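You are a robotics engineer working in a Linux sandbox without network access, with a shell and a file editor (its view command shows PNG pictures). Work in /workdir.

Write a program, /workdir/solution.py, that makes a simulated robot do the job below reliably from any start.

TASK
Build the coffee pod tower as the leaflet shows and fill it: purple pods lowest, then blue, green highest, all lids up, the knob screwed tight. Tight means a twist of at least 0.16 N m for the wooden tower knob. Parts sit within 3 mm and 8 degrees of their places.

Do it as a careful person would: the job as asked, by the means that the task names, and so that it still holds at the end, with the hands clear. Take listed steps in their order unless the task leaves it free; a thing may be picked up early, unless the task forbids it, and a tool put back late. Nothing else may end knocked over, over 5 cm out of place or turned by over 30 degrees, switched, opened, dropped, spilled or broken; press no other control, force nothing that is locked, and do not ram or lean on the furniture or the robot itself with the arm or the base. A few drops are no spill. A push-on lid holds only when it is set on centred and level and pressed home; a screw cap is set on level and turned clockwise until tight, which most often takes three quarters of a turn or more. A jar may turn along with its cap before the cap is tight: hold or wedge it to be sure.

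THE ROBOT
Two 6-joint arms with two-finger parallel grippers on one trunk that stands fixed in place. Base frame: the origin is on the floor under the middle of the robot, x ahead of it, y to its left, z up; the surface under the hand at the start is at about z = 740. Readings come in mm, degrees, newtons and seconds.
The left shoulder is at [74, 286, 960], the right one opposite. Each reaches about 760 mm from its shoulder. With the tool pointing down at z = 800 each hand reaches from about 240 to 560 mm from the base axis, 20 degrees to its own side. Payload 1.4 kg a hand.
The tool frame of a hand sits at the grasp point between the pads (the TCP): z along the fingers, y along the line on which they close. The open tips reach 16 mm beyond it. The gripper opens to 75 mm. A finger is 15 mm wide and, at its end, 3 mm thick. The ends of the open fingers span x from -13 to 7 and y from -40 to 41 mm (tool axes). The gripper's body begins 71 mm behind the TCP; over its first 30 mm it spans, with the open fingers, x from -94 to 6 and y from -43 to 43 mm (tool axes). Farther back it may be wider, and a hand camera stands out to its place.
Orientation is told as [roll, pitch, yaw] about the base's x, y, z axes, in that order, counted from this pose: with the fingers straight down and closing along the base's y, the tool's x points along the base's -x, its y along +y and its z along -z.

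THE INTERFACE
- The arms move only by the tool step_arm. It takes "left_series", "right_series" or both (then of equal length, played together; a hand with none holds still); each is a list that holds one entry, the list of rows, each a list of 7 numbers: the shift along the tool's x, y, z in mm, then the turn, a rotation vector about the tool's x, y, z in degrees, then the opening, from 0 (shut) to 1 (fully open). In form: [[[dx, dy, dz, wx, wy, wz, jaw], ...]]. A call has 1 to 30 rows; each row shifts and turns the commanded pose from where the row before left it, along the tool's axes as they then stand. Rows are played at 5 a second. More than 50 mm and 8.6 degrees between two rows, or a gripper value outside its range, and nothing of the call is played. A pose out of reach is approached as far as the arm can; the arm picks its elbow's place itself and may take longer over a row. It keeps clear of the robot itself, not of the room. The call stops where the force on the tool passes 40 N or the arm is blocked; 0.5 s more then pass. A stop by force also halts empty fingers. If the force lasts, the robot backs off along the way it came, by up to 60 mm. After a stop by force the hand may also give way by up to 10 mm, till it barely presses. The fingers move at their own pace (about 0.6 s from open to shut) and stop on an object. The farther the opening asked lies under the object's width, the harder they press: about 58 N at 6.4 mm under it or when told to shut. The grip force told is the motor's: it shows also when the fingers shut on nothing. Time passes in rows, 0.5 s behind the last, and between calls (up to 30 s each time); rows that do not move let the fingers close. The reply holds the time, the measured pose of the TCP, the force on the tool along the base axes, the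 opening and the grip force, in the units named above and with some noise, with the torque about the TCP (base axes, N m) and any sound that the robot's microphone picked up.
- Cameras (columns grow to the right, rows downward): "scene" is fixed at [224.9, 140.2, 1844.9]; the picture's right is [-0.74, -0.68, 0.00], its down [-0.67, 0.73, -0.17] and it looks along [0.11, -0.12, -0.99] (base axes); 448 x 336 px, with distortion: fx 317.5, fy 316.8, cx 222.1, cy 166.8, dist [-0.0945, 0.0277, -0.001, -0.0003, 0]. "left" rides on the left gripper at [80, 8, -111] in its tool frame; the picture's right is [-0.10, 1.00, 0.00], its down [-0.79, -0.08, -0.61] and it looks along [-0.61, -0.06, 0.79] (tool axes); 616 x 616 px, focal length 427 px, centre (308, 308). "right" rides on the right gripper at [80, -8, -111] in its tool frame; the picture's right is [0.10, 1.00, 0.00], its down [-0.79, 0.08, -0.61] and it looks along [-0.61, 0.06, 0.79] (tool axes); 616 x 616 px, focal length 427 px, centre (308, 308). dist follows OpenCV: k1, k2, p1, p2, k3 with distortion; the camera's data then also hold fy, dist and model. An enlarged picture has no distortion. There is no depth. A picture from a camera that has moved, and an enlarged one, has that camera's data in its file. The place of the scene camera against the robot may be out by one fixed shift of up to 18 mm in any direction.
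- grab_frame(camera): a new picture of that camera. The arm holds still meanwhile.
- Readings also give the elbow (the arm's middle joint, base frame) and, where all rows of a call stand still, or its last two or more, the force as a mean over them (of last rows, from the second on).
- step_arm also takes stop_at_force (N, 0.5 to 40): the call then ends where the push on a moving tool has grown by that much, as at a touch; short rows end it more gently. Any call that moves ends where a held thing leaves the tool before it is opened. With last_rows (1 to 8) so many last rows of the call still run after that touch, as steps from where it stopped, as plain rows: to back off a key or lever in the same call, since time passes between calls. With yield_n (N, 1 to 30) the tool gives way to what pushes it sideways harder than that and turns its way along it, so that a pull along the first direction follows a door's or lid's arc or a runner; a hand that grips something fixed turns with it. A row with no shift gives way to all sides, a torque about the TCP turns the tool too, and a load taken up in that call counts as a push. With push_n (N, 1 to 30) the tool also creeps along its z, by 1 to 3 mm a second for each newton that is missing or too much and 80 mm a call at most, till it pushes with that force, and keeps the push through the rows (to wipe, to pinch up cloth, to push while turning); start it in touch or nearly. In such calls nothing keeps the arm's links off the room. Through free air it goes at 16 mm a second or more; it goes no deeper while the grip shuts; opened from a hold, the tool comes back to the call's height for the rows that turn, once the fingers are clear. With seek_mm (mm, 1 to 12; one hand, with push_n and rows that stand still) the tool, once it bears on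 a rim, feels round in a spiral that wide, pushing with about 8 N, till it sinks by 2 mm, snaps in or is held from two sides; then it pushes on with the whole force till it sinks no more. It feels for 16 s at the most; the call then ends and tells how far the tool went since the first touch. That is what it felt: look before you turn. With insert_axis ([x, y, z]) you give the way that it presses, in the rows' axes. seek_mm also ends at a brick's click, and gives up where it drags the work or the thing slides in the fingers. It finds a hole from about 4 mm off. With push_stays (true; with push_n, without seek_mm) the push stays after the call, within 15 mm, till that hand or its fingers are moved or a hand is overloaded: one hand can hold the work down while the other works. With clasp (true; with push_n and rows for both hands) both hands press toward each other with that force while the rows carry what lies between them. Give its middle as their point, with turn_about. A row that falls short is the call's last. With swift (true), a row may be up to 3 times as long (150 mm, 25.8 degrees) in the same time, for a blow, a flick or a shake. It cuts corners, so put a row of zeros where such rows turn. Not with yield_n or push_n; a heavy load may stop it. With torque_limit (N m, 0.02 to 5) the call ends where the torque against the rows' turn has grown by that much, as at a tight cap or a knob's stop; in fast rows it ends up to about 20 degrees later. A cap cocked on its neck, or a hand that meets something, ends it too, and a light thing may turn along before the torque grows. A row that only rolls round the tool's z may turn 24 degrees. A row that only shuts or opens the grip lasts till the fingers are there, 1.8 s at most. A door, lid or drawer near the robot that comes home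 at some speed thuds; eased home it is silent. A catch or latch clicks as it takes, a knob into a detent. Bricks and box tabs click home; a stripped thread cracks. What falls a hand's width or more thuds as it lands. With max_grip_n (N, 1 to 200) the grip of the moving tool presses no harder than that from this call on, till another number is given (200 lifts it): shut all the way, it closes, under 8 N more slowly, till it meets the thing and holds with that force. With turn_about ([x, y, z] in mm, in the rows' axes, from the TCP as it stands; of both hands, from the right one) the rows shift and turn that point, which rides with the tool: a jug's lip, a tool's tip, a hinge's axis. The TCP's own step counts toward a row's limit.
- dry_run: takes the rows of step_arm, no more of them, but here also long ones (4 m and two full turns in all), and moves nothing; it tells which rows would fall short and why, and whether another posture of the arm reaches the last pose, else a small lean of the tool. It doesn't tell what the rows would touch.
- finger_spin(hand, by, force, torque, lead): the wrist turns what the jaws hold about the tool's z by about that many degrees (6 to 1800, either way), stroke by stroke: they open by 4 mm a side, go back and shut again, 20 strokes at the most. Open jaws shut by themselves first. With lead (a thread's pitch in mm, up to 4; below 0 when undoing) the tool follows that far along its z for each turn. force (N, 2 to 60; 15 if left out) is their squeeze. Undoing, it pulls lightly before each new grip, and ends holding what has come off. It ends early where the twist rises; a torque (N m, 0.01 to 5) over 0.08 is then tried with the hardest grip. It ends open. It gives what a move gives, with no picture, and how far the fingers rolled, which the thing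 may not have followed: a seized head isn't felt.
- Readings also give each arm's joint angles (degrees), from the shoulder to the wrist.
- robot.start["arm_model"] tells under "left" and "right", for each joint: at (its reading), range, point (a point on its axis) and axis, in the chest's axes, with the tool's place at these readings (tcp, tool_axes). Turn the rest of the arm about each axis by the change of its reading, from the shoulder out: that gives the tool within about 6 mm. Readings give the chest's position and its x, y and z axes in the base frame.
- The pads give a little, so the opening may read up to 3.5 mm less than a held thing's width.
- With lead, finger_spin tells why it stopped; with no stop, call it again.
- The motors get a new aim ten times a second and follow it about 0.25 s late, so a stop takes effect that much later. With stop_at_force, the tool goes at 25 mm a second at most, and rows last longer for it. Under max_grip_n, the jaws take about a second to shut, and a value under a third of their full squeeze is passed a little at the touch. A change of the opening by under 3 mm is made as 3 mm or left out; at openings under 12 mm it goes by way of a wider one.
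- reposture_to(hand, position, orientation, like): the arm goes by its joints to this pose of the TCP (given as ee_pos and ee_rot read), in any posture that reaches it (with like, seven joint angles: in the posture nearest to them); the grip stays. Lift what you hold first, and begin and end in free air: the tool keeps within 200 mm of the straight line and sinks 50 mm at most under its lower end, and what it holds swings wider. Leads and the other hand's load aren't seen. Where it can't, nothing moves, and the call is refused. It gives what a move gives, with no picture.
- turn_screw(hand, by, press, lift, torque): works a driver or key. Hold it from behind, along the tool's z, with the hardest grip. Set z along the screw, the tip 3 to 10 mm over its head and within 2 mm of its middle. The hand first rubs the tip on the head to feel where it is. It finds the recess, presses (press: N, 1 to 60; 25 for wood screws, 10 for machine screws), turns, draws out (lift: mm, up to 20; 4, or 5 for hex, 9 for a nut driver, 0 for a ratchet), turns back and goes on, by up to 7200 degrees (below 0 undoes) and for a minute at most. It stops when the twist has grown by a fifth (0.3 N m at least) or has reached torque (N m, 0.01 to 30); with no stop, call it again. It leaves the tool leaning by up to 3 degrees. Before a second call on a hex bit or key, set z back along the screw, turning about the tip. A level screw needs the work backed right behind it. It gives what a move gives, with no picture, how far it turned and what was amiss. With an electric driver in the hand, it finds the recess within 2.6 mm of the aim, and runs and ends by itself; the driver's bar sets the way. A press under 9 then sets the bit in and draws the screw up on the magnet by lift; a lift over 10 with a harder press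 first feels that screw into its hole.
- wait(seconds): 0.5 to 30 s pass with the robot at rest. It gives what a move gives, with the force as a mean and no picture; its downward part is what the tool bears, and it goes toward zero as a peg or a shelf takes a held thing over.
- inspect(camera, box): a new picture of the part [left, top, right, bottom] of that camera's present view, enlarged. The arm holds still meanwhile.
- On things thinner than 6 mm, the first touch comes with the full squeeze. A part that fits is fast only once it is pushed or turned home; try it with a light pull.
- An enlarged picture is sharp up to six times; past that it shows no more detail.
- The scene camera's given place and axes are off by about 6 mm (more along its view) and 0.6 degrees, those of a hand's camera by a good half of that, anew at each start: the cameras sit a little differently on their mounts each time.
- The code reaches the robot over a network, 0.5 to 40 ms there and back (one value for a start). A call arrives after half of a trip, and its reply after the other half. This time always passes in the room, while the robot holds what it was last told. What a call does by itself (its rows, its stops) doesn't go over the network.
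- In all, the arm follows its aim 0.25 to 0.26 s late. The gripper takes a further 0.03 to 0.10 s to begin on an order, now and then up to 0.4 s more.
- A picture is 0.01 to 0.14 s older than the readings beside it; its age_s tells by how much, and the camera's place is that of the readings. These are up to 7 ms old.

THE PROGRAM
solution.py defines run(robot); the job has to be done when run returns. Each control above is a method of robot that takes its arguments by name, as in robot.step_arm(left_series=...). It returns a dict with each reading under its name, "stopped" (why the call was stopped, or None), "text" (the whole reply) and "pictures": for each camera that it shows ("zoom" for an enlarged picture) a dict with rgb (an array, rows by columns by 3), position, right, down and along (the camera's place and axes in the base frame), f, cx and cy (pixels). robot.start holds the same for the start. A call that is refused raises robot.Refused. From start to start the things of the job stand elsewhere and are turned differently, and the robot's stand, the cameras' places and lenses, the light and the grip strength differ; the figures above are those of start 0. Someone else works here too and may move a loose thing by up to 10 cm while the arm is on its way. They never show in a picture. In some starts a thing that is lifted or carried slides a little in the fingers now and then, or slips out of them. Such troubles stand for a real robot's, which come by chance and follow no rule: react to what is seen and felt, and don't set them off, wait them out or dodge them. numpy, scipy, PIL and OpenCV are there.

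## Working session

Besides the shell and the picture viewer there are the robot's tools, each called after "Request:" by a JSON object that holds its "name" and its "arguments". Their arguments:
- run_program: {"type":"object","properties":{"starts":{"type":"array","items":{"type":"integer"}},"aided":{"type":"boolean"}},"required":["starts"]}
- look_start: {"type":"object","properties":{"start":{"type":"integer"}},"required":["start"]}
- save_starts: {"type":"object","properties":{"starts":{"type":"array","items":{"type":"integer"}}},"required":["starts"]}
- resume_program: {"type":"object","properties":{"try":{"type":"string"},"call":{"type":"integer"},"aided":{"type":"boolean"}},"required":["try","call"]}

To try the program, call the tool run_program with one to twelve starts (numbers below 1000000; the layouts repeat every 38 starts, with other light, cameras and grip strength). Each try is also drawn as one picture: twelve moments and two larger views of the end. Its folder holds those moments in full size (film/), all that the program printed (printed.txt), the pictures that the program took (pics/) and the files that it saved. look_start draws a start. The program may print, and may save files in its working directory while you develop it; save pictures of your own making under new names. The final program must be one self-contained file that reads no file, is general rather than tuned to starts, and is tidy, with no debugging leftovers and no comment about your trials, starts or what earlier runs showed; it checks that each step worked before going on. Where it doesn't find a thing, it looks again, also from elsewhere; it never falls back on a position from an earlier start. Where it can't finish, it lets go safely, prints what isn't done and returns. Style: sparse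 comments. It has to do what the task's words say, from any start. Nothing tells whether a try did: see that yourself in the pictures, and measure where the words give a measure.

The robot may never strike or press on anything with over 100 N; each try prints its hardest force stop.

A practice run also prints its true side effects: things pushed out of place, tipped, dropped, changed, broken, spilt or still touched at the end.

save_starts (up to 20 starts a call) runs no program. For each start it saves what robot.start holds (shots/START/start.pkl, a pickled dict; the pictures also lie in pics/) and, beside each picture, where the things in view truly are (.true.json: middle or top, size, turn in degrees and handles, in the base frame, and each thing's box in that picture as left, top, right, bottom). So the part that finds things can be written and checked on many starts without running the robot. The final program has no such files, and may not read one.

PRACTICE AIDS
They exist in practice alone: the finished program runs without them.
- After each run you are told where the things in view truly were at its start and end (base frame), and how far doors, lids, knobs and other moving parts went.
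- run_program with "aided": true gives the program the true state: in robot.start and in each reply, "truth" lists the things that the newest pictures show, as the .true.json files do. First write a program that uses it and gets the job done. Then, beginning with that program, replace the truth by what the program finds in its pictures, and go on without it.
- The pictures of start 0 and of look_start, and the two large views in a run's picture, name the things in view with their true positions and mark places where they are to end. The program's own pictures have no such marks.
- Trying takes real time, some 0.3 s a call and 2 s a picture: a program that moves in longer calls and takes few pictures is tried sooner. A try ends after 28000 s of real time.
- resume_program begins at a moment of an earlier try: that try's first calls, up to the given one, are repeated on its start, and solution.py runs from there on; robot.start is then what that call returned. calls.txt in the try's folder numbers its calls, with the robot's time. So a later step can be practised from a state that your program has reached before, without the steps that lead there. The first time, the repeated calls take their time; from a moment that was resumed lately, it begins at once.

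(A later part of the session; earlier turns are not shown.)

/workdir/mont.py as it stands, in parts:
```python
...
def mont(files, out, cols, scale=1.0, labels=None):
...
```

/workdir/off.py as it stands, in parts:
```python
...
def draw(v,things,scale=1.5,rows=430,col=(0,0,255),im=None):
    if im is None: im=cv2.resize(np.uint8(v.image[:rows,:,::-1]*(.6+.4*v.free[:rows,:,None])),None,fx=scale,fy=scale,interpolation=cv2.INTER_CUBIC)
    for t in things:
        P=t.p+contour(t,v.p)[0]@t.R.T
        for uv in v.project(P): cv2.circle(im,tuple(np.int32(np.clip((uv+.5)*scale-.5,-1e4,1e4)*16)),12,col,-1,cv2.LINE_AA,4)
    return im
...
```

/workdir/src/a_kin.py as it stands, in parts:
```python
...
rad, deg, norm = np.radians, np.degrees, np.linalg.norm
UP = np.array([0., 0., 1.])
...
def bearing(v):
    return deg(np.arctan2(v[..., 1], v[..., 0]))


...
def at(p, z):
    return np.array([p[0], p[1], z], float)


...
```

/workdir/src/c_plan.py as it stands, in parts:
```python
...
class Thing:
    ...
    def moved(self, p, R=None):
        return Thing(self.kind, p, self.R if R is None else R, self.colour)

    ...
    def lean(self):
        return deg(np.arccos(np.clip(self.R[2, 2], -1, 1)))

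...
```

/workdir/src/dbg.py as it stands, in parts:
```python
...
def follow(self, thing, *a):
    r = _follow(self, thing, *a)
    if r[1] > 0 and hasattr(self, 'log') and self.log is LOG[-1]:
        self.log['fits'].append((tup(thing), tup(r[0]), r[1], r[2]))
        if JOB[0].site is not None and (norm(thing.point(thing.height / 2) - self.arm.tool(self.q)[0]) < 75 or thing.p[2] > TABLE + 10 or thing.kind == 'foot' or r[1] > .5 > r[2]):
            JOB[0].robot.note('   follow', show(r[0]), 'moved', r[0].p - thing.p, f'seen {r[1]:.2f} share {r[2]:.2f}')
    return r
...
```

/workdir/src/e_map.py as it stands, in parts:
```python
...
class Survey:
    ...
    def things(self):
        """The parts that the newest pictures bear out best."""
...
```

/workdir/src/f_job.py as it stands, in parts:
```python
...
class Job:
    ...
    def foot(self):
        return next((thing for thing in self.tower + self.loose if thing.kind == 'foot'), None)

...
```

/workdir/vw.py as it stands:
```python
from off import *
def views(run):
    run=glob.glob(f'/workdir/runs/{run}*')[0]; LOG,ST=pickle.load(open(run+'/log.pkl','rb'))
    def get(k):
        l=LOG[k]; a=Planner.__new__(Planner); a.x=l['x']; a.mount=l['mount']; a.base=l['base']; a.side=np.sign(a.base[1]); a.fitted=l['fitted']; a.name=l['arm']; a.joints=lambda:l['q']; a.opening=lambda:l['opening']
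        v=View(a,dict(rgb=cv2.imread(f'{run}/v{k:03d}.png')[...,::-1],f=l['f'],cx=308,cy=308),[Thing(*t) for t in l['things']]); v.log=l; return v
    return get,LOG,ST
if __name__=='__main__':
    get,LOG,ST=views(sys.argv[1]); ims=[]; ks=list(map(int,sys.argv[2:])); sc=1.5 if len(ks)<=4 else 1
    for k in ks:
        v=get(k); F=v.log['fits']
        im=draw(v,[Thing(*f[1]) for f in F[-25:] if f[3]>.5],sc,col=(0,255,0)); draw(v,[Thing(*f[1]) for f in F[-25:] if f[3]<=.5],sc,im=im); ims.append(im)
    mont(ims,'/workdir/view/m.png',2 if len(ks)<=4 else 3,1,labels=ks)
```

View /workdir/view/m.png

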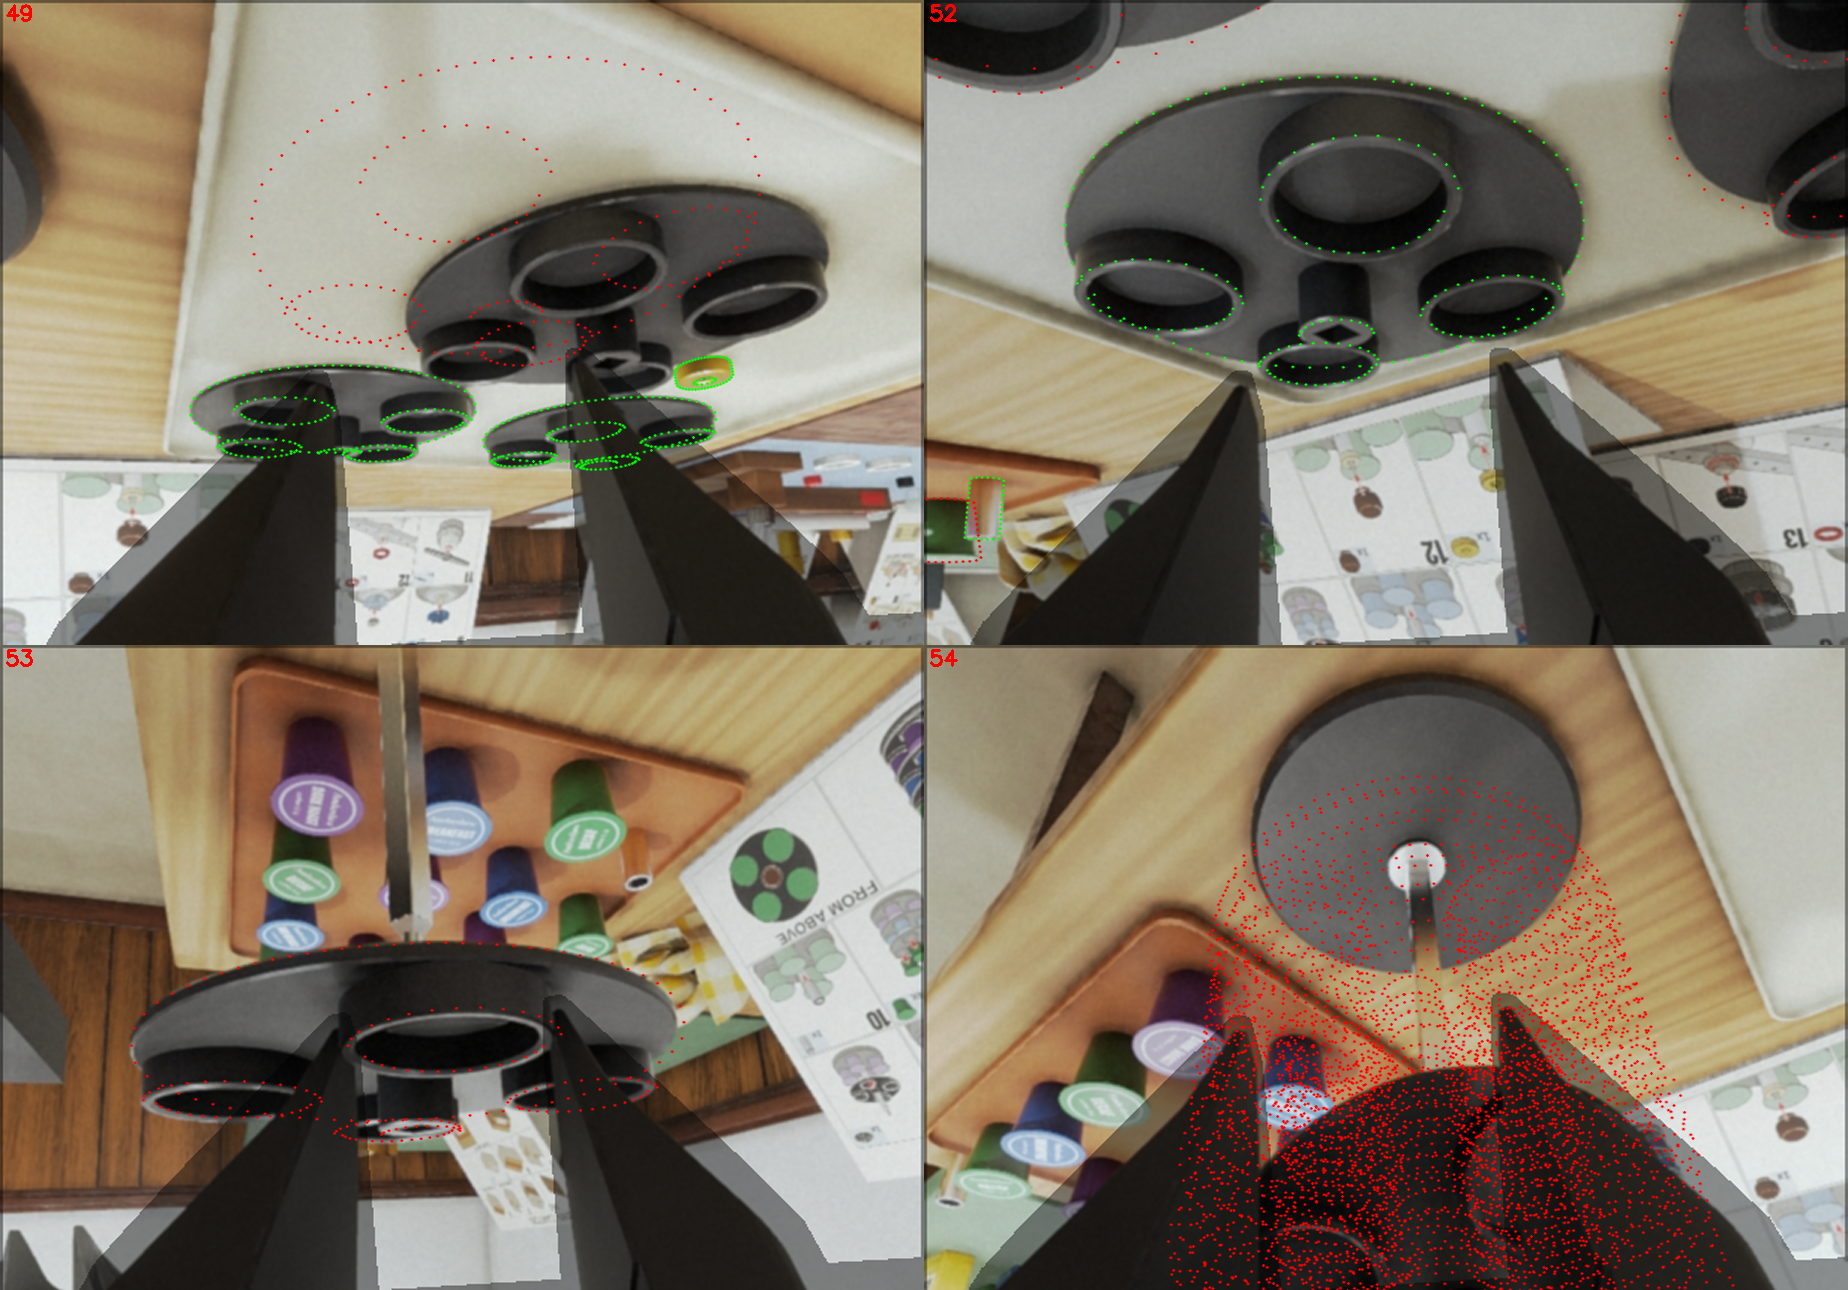

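```bash
cd /workdir && sed -n 283,322p runs/021_start1/spy.txt | cut -c1-170; sed -n 356,404p runs/021_start1/spy.txt | cut -c1-170; python - <<'E'
from vw import *
get,LOG,ST=views('021')
for k in (38,43,47,52,53,54):
    for t in LOG[k]['truth']:
        if 'foot' in t['name'] or ('tier' in t['name'] and k>51): print(k,{a:b for a,b in t.items() if a!='box'})
print(LOG[47]['x'])
E
```

```text
## > feel_post (<foot [355.2  94.  740.6] lean 0.0 yaw 0.0>)
206 step_arm l rows 2 [0. 0. 0. 0. 0. 0.] jaw 0.59 {'max_grip_n': 200} t 332.1 F [0.4, 0.2, 0.2] T -0.04 open 44.0 0.0 p [284.7 131.6 960.5] 
207 step_arm l rows 4 [  6.4  12.3  50.7   0.7 -15.2   1.1] jaw 0.59  t 333.4 F [0.6, -0.6, 2.4] T 0.06 open 44.0 0.1 p [297.7 133.4 904.4] 
208 step_arm l rows 1 [0. 0. 0. 0. 0. 0.] jaw 0.59  t 334.1 F [-0.1, -0.3, 0.9] T 0.02 open 44.0 0.0 p [297.7 133.2 904.6] 
209 grab_frame l rows 0  jaw 0.00 {'camera': 'left'}
## view 46 [-34.9 290.1 905.    0.  -25. ]
##    follow <foot [355.2  95.5 741.2] lean 0.0 yaw 0.0> moved [0.  1.4 0.6] seen 0.88 share 0.92
210 step_arm l rows 6 [-33.7   0.5  18.5   0.6 -15.2   0.7] jaw 0.59  t 336.3 F [2.6, -1.7, 1.2] T -0.07 open 44.0 0.1 p [329.4 112.4 904.7] 
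211 step_arm l rows 3 [-22.1   0.1  20.4   0.   -0.1   0. ] jaw 0.59  t 337.4 F [-3.0, 1.6, -0.8] T 0.0 open 44.0 0.1 p [353.4  96.8 903.9] 
212 step_arm l rows 1 [-0.9  0.   0.8  0.1 -0.1 -0. ] jaw 0.59  t 338.1 F [0.3, -0.8, -0.7] T 0.02 open 44.0 0.1 p [354.   96.1 903.9] 
213 step_arm l rows 1 [-0.5  0.1  0.5 -0.1 -0.1  0.1] jaw 0.59  t 338.8 F [-0.3, -0.5, -0.2] T -0.01 open 44.0 0.1 p [354.5  95.4 903.6] 
214 step_arm l rows 10 [ 1.1  1.6 -1.8 20.8  0.8 25.3] jaw 0.59  t 341.4 F [-1.2, 0.9, -1.5] T 0.02 open 44.0 0.1 p [356.   95.1 904.2] 
215 step_arm l rows 1 [ 0.3 -0.3 -0.2  0.1  0.3 -0.1] jaw 0.59  t 342.1 F [-0.1, -0.5, 0.1] T 0.05 open 44.0 0.1 p [356.7  94.7 904.5] 
216 step_arm l rows 1 [ 0.5 -0.6 -0.5 -0.   0.1 -0.1] jaw 0.59  t 342.8 F [0.0, -0.3, -1.4] T -0.01 open 44.0 0.1 p [356.2  95.2 904.5] 
217 step_arm l rows 1 [ 0.3 -0.5 -0.2  0.1 -0.  -0. ] jaw 0.59  t 343.5 F [0.4, 0.9, -0.5] T 0.06 open 44.0 0.1 p [355.8  94.8 904.4] 
218 step_arm l rows 1 [ 0.3 -0.2 -0.3 -0.1 -0.1 -0. ] jaw 0.59  t 344.2 F [0.5, -0.2, 0.3] T 0.02 open 44.0 0.1 p [355.7  94.9 904.5] 
219 step_arm l rows 2 [0. 0. 0. 0. 0. 0.] jaw 0.00 {'max_grip_n': 15} t 347.3 F [0.5, -0.1, -0.2] T 0.05 open 13.6 16.0 p [355.   95.2 904. ] 
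220 step_arm l rows 2 [0. 0. 0. 0. 0. 0.] jaw 0.00 {'max_grip_n': 15} t 348.2 F [0.1, -0.4, -0.3] T 0.07 open 13.6 15.9 p [355.   95.2 904. ] 
221 step_arm l rows 2 [0. 0. 0. 0. 0. 0.] jaw 0.40  t 349.3 F [-0.6, -0.2, 0.2] T 0.0 open 29.8 0.1 p [354.9  95.  904. ] 
222 step_arm l rows 7 [ -0.8  -0.7   1.1 -13.9  -0.5 -16.7] jaw 0.40  t 351.2 F [0.1, 0.4, -0.3] T -0.02 open 29.8 0.1 p [354.2  95.8 903.2] 
223 step_arm l rows 1 [-0.4  0.3  0.3 -0.1 -0.2  0.1] jaw 0.40  t 352.0 F [0.7, -1.0, -0.8] T -0.01 open 29.8 0.1 p [354.   95.6 903.3] 
224 step_arm l rows 1 [-0.4  0.4  0.3 -0.1 -0.2  0.1] jaw 0.40  t 352.7 F [-0.1, 0.0, 0.0] T 0.02 open 29.8 0.0 p [355.2  95.6 903.3] 
225 step_arm l rows 2 [0. 0. 0. 0. 0. 0.] jaw 0.00 {'max_grip_n': 15} t 355.5 F [0.8, 1.1, 0.4] T 0.09 open 11.5 17.1 p [355.2  94.5 903.7] 
226 step_arm l rows 2 [0. 0. 0. 0. 0. 0.] jaw 0.00 {'max_grip_n': 15} t 356.4 F [0.3, -0.1, -0.4] T 0.06 open 11.5 17.1 p [355.2  94.5 903.7] 
227 step_arm l rows 2 [0. 0. 0. 0. 0. 0.] jaw 0.40  t 357.5 F [1.1, 0.9, -0.9] T -0.01 open 30.4 0.1 p [355.   94.5 903.7] 
228 step_arm l rows 7 [  0.   -0.9   1.9 -13.9  -0.4 -17.2] jaw 0.40  t 359.4 F [-1.6, 2.0, -1.5] T -0.05 open 30.4 0.0 p [355.6  96.  903.5] 
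229 step_arm l rows 2 [0. 0. 0. 0. 0. 0.] jaw 0.00 {'max_grip_n': 15} t 362.0 F [1.8, 0.0, 0.3] T -0.12 open 11.5 13.7 p [355.2  95.2 903.6] 
230 step_arm l rows 2 [0. 0. 0. 0. 0. 0.] jaw 0.00 {'max_grip_n': 15} t 362.9 F [0.6, 0.5, -0.3] T -0.11 open 11.5 13.8 p [355.2  95.2 903.5] 
231 step_arm l rows 2 [0. 0. 0. 0. 0. 0.] jaw 0.40  t 364.0 F [1.1, -0.2, 0.3] T -0.01 open 30.4 0.0 p [355.3  95.4 903.5] 
232 step_arm l rows 7 [  1.3  -0.4   2.6 -14.1  -0.2 -17.4] jaw 0.40  t 365.9 F [0.5, 0.1, -0.5] T -0.01 open 30.4 0.1 p [355.8  95.9 904.5] 
233 step_arm l rows 2 [0. 0. 0. 0. 0. 0.] jaw 0.00 {'max_grip_n': 15} t 368.0 F [0.4, -0.2, 0.7] T -0.04 open 13.6 16.1 p [355.8  95.1 904.7] 
234 step_arm l rows 2 [0. 0. 0. 0. 0. 0.] jaw 0.00 {'max_grip_n': 15} t 368.9 F [0.2, -0.3, 0.1] T -0.04 open 13.6 16.0 p [355.8  95.1 904.7] 
235 step_arm l rows 2 [0. 0. 0. 0. 0. 0.] jaw 0.40  t 370.0 F [0.2, -0.8, 0.3] T 0.01 open 29.8 0.1 p [355.7  95.7 904.2] 
236 step_arm l rows 2 [0. 0. 0. 0. 0. 0.] jaw 0.59  t 371.1 F [0.3, -0.1, 0.9] T 0.0 open 43.7 0.0 p [355.7  95.7 904.2] 
237 step_arm l rows 11 [-1.5  0.9 -3.6 21.1  0.4 26. ] jaw 0.59  t 373.9 F [1.4, -1.4, 0.9] T 0.11 open 43.7 0.2 p [356.3  95.2 902.3] 
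238 step_arm l rows 5 [ 57.2   0.7 -38.5  -0.7  15.3  -0.8] jaw 0.59  t 375.4 F [1.2, 0.2, -0.7] T 0.03 open 43.7 0.0 p [298.4 135.5 901.3] 
239 step_arm l rows 1 [0. 0. 0. 0. 0. 0.] jaw 0.59  t 376.1 F [0.5, -0.5, -0.4] T 0.0 open 43.7 0.1 p [298.4 135.4 901.3] 
240 grab_frame l rows 0  jaw 0.00 {'camera': 'left'}
## view 47 [-34.7 289.3 905.    0.  -25. ]
##    follow <foot [355.3  95.5 741. ] lean 0.0 yaw 55.0> moved [ 0.1  0.  -0.2] seen 0.89 share 0.92
##    follow <green pod [ 599.2 -178.3  744.1] lean 0.7 yaw -0.2> moved [-0.5 -1.2  0.8] seen 0.53 share 0.00
258 step_arm l rows 1 [ 0.8 -0.4 -1.7  0.1  0.   0.1] jaw 0.75  t 397.9 F [0.3, 0.3, -0.4] T 0.03 open 55.8 0.0 p [493.9 317.  809.8] 
## > sink ([494.5 318.  762.4], R)
259 step_arm l rows 3 [13.1  1.2 13.3 -0.  -0.3  0.2] jaw 0.75  t 399.0 F [-1.8, 0.2, 1.2] T 0.07 open 55.8 0.1 p [496.3 319.2 796.1] 
260 step_arm l rows 2 [ 9.7 -0.5  9.3  0.1  0.1 -0.2] jaw 0.75  t 400.0 F [-0.9, 0.0, 1.1] T -0.02 open 55.8 0.2 p [495.7 318.5 782.8] 
261 step_arm l rows 2 [ 5.9 -0.2  5.6  0.1  0.1 -0.1] jaw 0.75  t 400.9 F [0.3, -0.4, 0.6] T 0.02 open 55.8 0.1 p [495.1 318.9 774.2] 
262 step_arm l rows 1 [ 3.3 -0.3  3.4  0.   0.1 -0.1] jaw 0.75  t 401.6 F [-2.1, -1.6, 1.1] T 0.03 open 55.8 0.1 p [494.8 318.7 769.3] 
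263 step_arm l rows 1 [ 1.9 -0.3  2.   0.1  0.1 -0.1] jaw 0.75  t 402.3 F [-3.4, -1.1, 1.2] T -0.02 open 55.8 0.0 p [493.3 317.4 765.3] 
264 step_arm l rows 1 [ 1.4  0.7  2.  -0.1 -0.1 -0. ] jaw 0.75  t 403.0 F [0.1, 0.5, 0.7] T -0.02 open 55.8 0.1 p [494.5 318.3 763.6] 
265 step_arm l rows 1 [ 1.7  0.   1.8 -0.  -0.   0.2] jaw 0.75  t 403.7 F [0.0, -0.1, 0.7] T -0.01 open 55.8 0.1 p [495.5 317.2 762.1] 
## < sink -0.32
266 step_arm l rows 2 [0. 0. 0. 0. 0. 0.] jaw 0.00 {'max_grip_n': 200} t 405.4 F [-1.1, -0.2, 1.0] T 0.03 open 45.6 56.9 p [495.6 317.3 762.3] 
267 step_arm l rows 2 [0. 0. 0. 0. 0. 0.] jaw 0.00 {'max_grip_n': 200} t 406.3 F [-0.9, -0.2, 1.0] T 0.0 open 45.6 56.9 p [495.6 317.3 762.2] 
268 step_arm l rows 4 [-36.6  -2.2 -37.7   0.    0.1  -0. ] jaw 0.00  t 407.6 F [1.6, 0.5, -3.1] T 0.03 open 45.6 56.6 p [487.2 317.9 803.7] 
## > put (left, (<tier [355.3  95.5 756. ] lean 0.0 yaw 55.0>), True)
269 step_arm l rows 16 [-135.1 -232.7 -121.9   23.3    0.6   23.7] jaw 0.00  t 411.5 F [0.9, 0.6, -0.4] T 0.02 open 45.6 56.6 p [345.3 147.4 996.8] 
270 step_arm l rows 1 [-2.9 -0.1 -1.7  0.1 -0.5  0.3] jaw 0.00  t 412.2 F [-0.1, -0.2, -2.2] T -0.02 open 45.6 57.0 p [344.1 146.9 997. ] 
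271 step_arm l rows 1 [-2.8  0.6 -1.6 -0.  -0.5  0.2] jaw 0.00  t 412.9 F [-1.9, 0.9, -2.3] T 0.0 open 45.6 57.3 p [ 344.2  146.1 1000.6] 
272 step_arm l rows 1 [-1.1  0.8 -0.4 -0.2 -0.2  0.1] jaw 0.00  t 413.7 F [-0.2, 0.3, -1.1] T 0.08 open 45.6 57.1 p [ 345.8  146.8 1002.5] 
## > exact (left, <tier [355.3  95.5 756. ] lean 0.0 yaw 55.0>, True)
273 step_arm l rows 1 [0. 0. 0. 0. 0. 0.] jaw 0.00  t 414.4 F [0.1, -0.5, -1.5] T 0.01 open 45.6 56.8 p [ 345.5  146.6 1002.6] 
274 grab_frame l rows 0  jaw 0.00 {'camera': 'left'}
## view 53 [ -28.3  325.2 1002.4  -36.8  -40.2]
##    follow <tier [354.1  97.6 984.1] lean 0.1 yaw -36.9> moved [-0.4  1.3  0. ] seen 0.67 share 0.33
## < exact ([345.  144.2 774.5], R)
## > lower (left, <tier [355.3  95.5 756. ] lean 0.0 yaw 55.0>, [344.5 144.7 774.5], R)
275 step_arm l rows 1 [-0.4 -2.2  0.3 -1.2  0.  -1.3] jaw 0.00  t 415.2 F [2.5, 0.1, 0.6] T -0.06 open 45.6 57.6 p [ 345.2  145.3 1004.2] 
## > sink ([344.5 144.7 984.5], R)
276 step_arm l rows 1 [ 5.5 -0.2  5.7  0.   0.1 -0. ] jaw 0.00  t 415.9 F [2.0, -0.2, 0.8] T -0.03 open 45.6 57.3 p [344.  145.1 997.1] 
277 step_arm l rows 1 [ 3.4  0.2  3.8 -0.1 -0.  -0. ] jaw 0.00  t 416.6 F [2.5, -0.3, 1.1] T 0.03 open 45.6 56.8 p [344.1 144.8 992.3] 
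278 step_arm l rows 1 [ 2.1  0.2  2.3 -0.1  0.  -0.1] jaw 0.00  t 417.3 F [2.6, 0.2, 1.8] T -0.08 open 45.6 57.2 p [344.7 145.5 989.9] 
279 step_arm l rows 1 [ 1.5 -0.3  2.   0.  -0.  -0. ] jaw 0.00  t 418.1 F [0.0, -0.9, -0.4] T 0.0 open 45.6 57.7 p [344.5 143.4 987.5] 
280 step_arm l rows 1 [ 2.1  0.4  1.4 -0.   0.1 -0.2] jaw 0.00  t 418.8 F [4.0, -0.4, 0.1] T -0.05 open 45.6 57.2 p [343.9 144.1 984.6] 
## < sink 0.15
281 step_arm l rows 1 [ 0.1  0.5 -0.1  0.  -0.  -0. ] jaw 0.00  t 419.5 F [-1.7, -0.2, -1.2] T 0.0 open 45.6 57.0 p [344.3 145.  984. ] 
## > sink ([344.5 144.7 970.5], R)
282 step_arm l rows 1 [ 3.7  0.2  4.   0.  -0.  -0. ] jaw 0.00  t 420.2 F [0.2, 1.2, -1.0] T 0.02 open 45.6 56.7 p [344.9 144.5 980.4] 
283 step_arm l rows 1 [ 2.9 -0.   2.7  0.1  0.1 -0.1] jaw 0.00  t 420.9 F [-1.6, 0.4, -1.3] T -0.02 open 45.6 57.2 p [343.4 143.9 975.8] 
284 step_arm l rows 1 [ 1.8  0.8  1.7  0.   0.  -0.1] jaw 0.00  t 421.6 F [-0.4, 0.3, 0.2] T -0.01 open 45.6 56.9 p [345.4 144.4 973.6] 
285 step_arm l rows 1 [ 2.  -0.3  1.6  0.1  0.  -0. ] jaw 0.00  t 422.3 F [0.5, -0.4, -0.2] T -0.01 open 45.6 57.4 p [344.3 144.8 970.5] 
## < sink 0.01
286 step_arm l rows 1 [-0. -0. -0.  0.  0. -0.] jaw 0.00  t 423.1 F [0.4, 0.3, -0.2] T -0.01 open 45.6 57.1 p [344.3 144.8 970.4] 
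## > sink ([344.5 144.7 935.5], R, 6, True)
287 step_arm l rows 1 [4.2 0.2 4.3 0.  0.  0.1] jaw 0.00  t 423.8 F [0.3, -0.4, 1.3] T 0.01 open 45.6 56.5 p [345.5 145.  965.3] 
288 step_arm l rows 1 [4.2 0.2 4.3 0.1 0.1 0.1] jaw 0.00  t 424.5 F [-0.9, 0.7, 3.2] T -0.06 open 45.6 57.1 p [344.5 144.  962.2] 
289 step_arm l rows 1 [4.2 0.2 4.3 0.  0.  0.1] jaw 0.00  t 425.2 F [-2.0, 2.5, 5.3] T -0.06 open 45.6 57.5 p [344.2 144.2 959.7] 
290 step_arm l rows 1 [ 4.2  0.3  4.3 -0.   0.1  0. ] jaw 0.00  t 425.9 F [-2.6, 5.0, 6.0] T -0.09 open 45.6 57.7 p [344.  144.6 955.3] 
291 step_arm l rows 1 [4.2 0.3 4.4 0.  0.4 0. ] jaw 0.00  t 426.6 F [-3.3, 5.9, 6.3] T -0.14 open 45.9 57.2 p [344.3 144.7 952.1] 
292 step_arm l rows 1 [ 4.2  0.3  4.5 -0.   0.4 -0.1] jaw 0.00  t 427.3 F [-3.4, 5.4, 8.8] T -0.08 open 45.6 57.3 p [344.5 144.7 948.3] 
38 {'name': 'pod tower foot', 'centre': [527.0, 85.0, 851.0], 'size': [148.0, 148.0, 222.0], 'yaw': -94.0, 'tilt': 0, 'foot_top_z': [740.0, 962.0]}
43 {'name': 'pod tower foot', 'centre': [363.0, 91.0, 851.0], 'size': [148.0, 148.0, 222.0], 'yaw': -125.0, 'tilt': 0, 'foot_top_z': [740.0, 962.0]}
47 {'name': 'pod tower foot', 'centre': [363.0, 91.0, 851.0], 'size': [148.0, 148.0, 222.0], 'yaw': -125.0, 'tilt': 0, 'foot_top_z': [740.0, 962.0]}
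52 {'name': 'pod tower foot', 'centre': [363.0, 91.0, 851.0], 'size': [148.0, 148.0, 222.0], 'yaw': -125.0, 'tilt': 0, 'foot_top_z': [740.0, 962.0]}
52 {'name': 'black tier', 'centre': [549.0, 445.0, 755.0], 'size': [148.0, 148.0, 22.0], 'yaw': -92.0, 'tilt': 0, 'foot_top_z': [744.0, 766.0]}
52 {'name': 'black tier', 'centre': [542.0, 273.0, 755.0], 'size': [148.0, 148.0, 22.0], 'yaw': -92.0, 'tilt': 0, 'foot_top_z': [744.0, 766.0]}
52 {'name': 'black tier', 'centre': [393.0, 338.0, 755.0], 'size': [148.0, 148.0, 22.0], 'yaw': -92.0, 'tilt': 0, 'foot_top_z': [744.0, 766.0]}
53 {'name': 'pod tower foot', 'centre': [363.0, 91.0, 851.0], 'size': [148.0, 148.0, 222.0], 'yaw': -125.0, 'tilt': 0, 'foot_top_z': [740.0, 962.0]}
53 {'name': 'black tier', 'centre': [549.0, 445.0, 755.0], 'size': [148.0, 148.0, 22.0], 'yaw': -92.0, 'tilt': 0, 'foot_top_z': [744.0, 766.0]}
53 {'name': 'black tier', 'centre': [362.0, 89.0, 992.0], 'size': [148.0, 148.0, 22.0], 'yaw': -127.0, 'tilt': 1, 'foot_top_z': [980.0, 1004.0]}
54 {'name': 'pod tower foot', 'centre': [371.0, 92.0, 851.0], 'size': [148.0, 148.0, 222.0], 'yaw': -131.0, 'tilt': 0, 'foot_top_z': [740.0, 962.0]}
54 {'name': 'black tier', 'centre': [549.0, 445.0, 755.0], 'size': [148.0, 148.0, 22.0], 'yaw': -92.0, 'tilt': 0, 'foot_top_z': [744.0, 766.0]}
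54 {'name': 'black tier', 'centre': [368.0, 97.0, 960.0], 'size': [148.0, 148.0, 22.0], 'yaw': -122.0, 'tilt': 44, 'foot_top_z': [880.0, 1040.0]}
[-0.68  0.42  0.47  3.09  3.19 -2.79  2.87  0.11 -6.95 -0.25 -1.57 -0.02 -2.42  3.16  0.91 -0.02 -0.05 -0.1   0.2  -0.22  0.98  1.71]
```

```bash
cd /workdir && cat > t3.py <<'E'
from vw import *
get,LOG,ST=views('021'); ims=[]
for k,l in enumerate(LOG):
    if l['held'] and l['things'][-1][0]=='tier':
        v=get(k); held=v.things[-1]; foot=v.things[0]
        tf=[t for t in l['truth'] if 'foot' in t['name']]; tt=[t for t in l['truth'] if 'tier' in t['name'] and t['centre'][2]>960]
        print(k,'truth rel',tf and tt and np.subtract(tt[0]['centre'],tf[0]['centre'])[:2],tt and (tt[0]['centre'][2]-11,tt[0]['yaw']%90,tt[0]['tilt']),tf and (tf[0]['centre'],tf[0]['tilt']),'foot',foot.p,'prior',held.p-foot.p)
        d=at(held.p-v.p,0); d/=norm(d); res=[]
        for dd in (-6,-3,0,3,6):
          for dz in (-2,0,2):
            f,seen,share=v.follow(held.moved(held.p+dd*d+dz*UP),(2.5,2.5,2.5,2,2,2),(9,7,4,3,2)); res.append((share,dd,dz,f))
        res.sort(key=lambda r:-r[0])
        for share,dd,dz,f in res[:4]: print('    ',round(share,2),dd,dz,f.p-at(foot.p,0),round(f.lean(),1),round(bearing(f.R[:,0])%90,1))
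        ims.append(draw(v,[res[0][3]],1.5,col=(0,255,0)))
mont(ims[:4],'view/m.png',2)
E
python t3.py
```

```text
53 truth rel [-1. -2.] (981.0, 53.0, 1) ([363.0, 91.0, 851.0], 0) foot [355.27  95.5  740.  ] prior [ -0.75   0.86 244.12]
     0.55 3 -2 [ -0.8   -0.61 983.32] 0.7 54.5
     0.55 -3 -2 [ -0.81  -0.43 983.35] 0.7 54.6
     0.54 -3 0 [ -0.84  -0.4  983.35] 0.7 54.5
     0.53 0 -2 [ -0.85  -0.45 983.35] 0.7 54.5
63 truth rel [-1. 16.] (981.0, 54.0, 1) ([366.0, 73.0, 851.0], 0) foot [355.27  95.5  740.  ] prior [  1.16   0.37 244.3 ]
     0.52 6 -2 [  1.37  -1.28 983.8 ] 1.0 54.2
     0.51 0 0 [  1.36  -1.09 983.83] 1.0 54.4
     0.5 -3 -2 [  1.28  -1.02 983.84] 1.0 54.3
     0.5 0 -2 [  1.35  -1.18 983.82] 1.0 54.3
73 truth rel [-2. 16.] (981.0, 55.0, 0) ([366.0, 73.0, 851.0], 0) foot [355.27  95.5  740.  ] prior [ -0.53  -0.05 244.34]
     0.5 3 0 [  0.14  -0.71 983.25] 0.6 55.6
     0.5 0 0 [  0.01  -0.43 983.27] 0.5 55.7
     0.49 0 -2 [  0.26  -0.86 983.26] 0.7 55.7
     0.49 3 -2 [  0.29  -0.9  983.24] 0.7 55.7
83 truth rel [-3. 20.] (978.0, 55.0, 1) ([367.0, 73.0, 851.0], 0) foot [355.27  95.5  740.  ] prior [ -0.73   1.02 241.65]
     0.47 0 -2 [ -0.7    1.76 981.32] 0.7 55.9
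     0.46 3 -2 [ -0.32   1.3  981.04] 0.5 55.3
     0.46 6 -2 [ -0.36   1.49 981.14] 0.6 55.6
     0.45 -3 -2 [ -0.51   1.23 980.75] 0.1 54.0
84 truth rel [-2. 17.] (979.0, 52.0, 1) ([367.0, 73.0, 851.0], 0) foot [355.27  95.5  740.  ] prior [ -0.36   0.56 242.34]
     0.49 -3 0 [ -0.73   1.09 982.72] 0.7 55.8
     0.48 -3 2 [ -0.69   0.91 982.81] 0.6 55.5
     0.48 3 0 [ -0.56   1.02 982.68] 0.7 55.5
     0.48 -6 2 [ -1.6    1.03 983.04] 0.6 55.7
85 truth rel [-15.  20.] (1011.0, 58.0, 41) ([367.0, 72.0, 851.0], 0) foot [355.27  95.5  740.  ] prior [ -0.62   0.89 242.6 ]
     0.19 -6 -2 [ -6.93   2.05 980.87] 1.6 52.2
     0.17 3 2 [  3.38  -1.56 982.12] 1.1 52.6
     0.16 -3 2 [ -6.42   1.19 984.55] 2.3 53.1
     0.16 3 0 [  2.63  -1.52 982.23] 0.6 51.3
86 truth rel [-15.  21.] (1011.0, 59.0, 42) ([368.0, 71.0, 851.0], 0) foot [355.27  95.5  740.  ] prior [ -0.2  -0.  242.3]
     0.17 6 2 [  4.78  -1.07 983.91] 3.0 53.5
     0.17 -3 2 [ -4.7    0.55 983.73] 2.3 53.6
     0.16 -3 -2 [ -5.12   0.8  980.42] 0.9 51.4
     0.16 -6 -2 [ -6.42   1.15 980.28] 1.0 51.5
```

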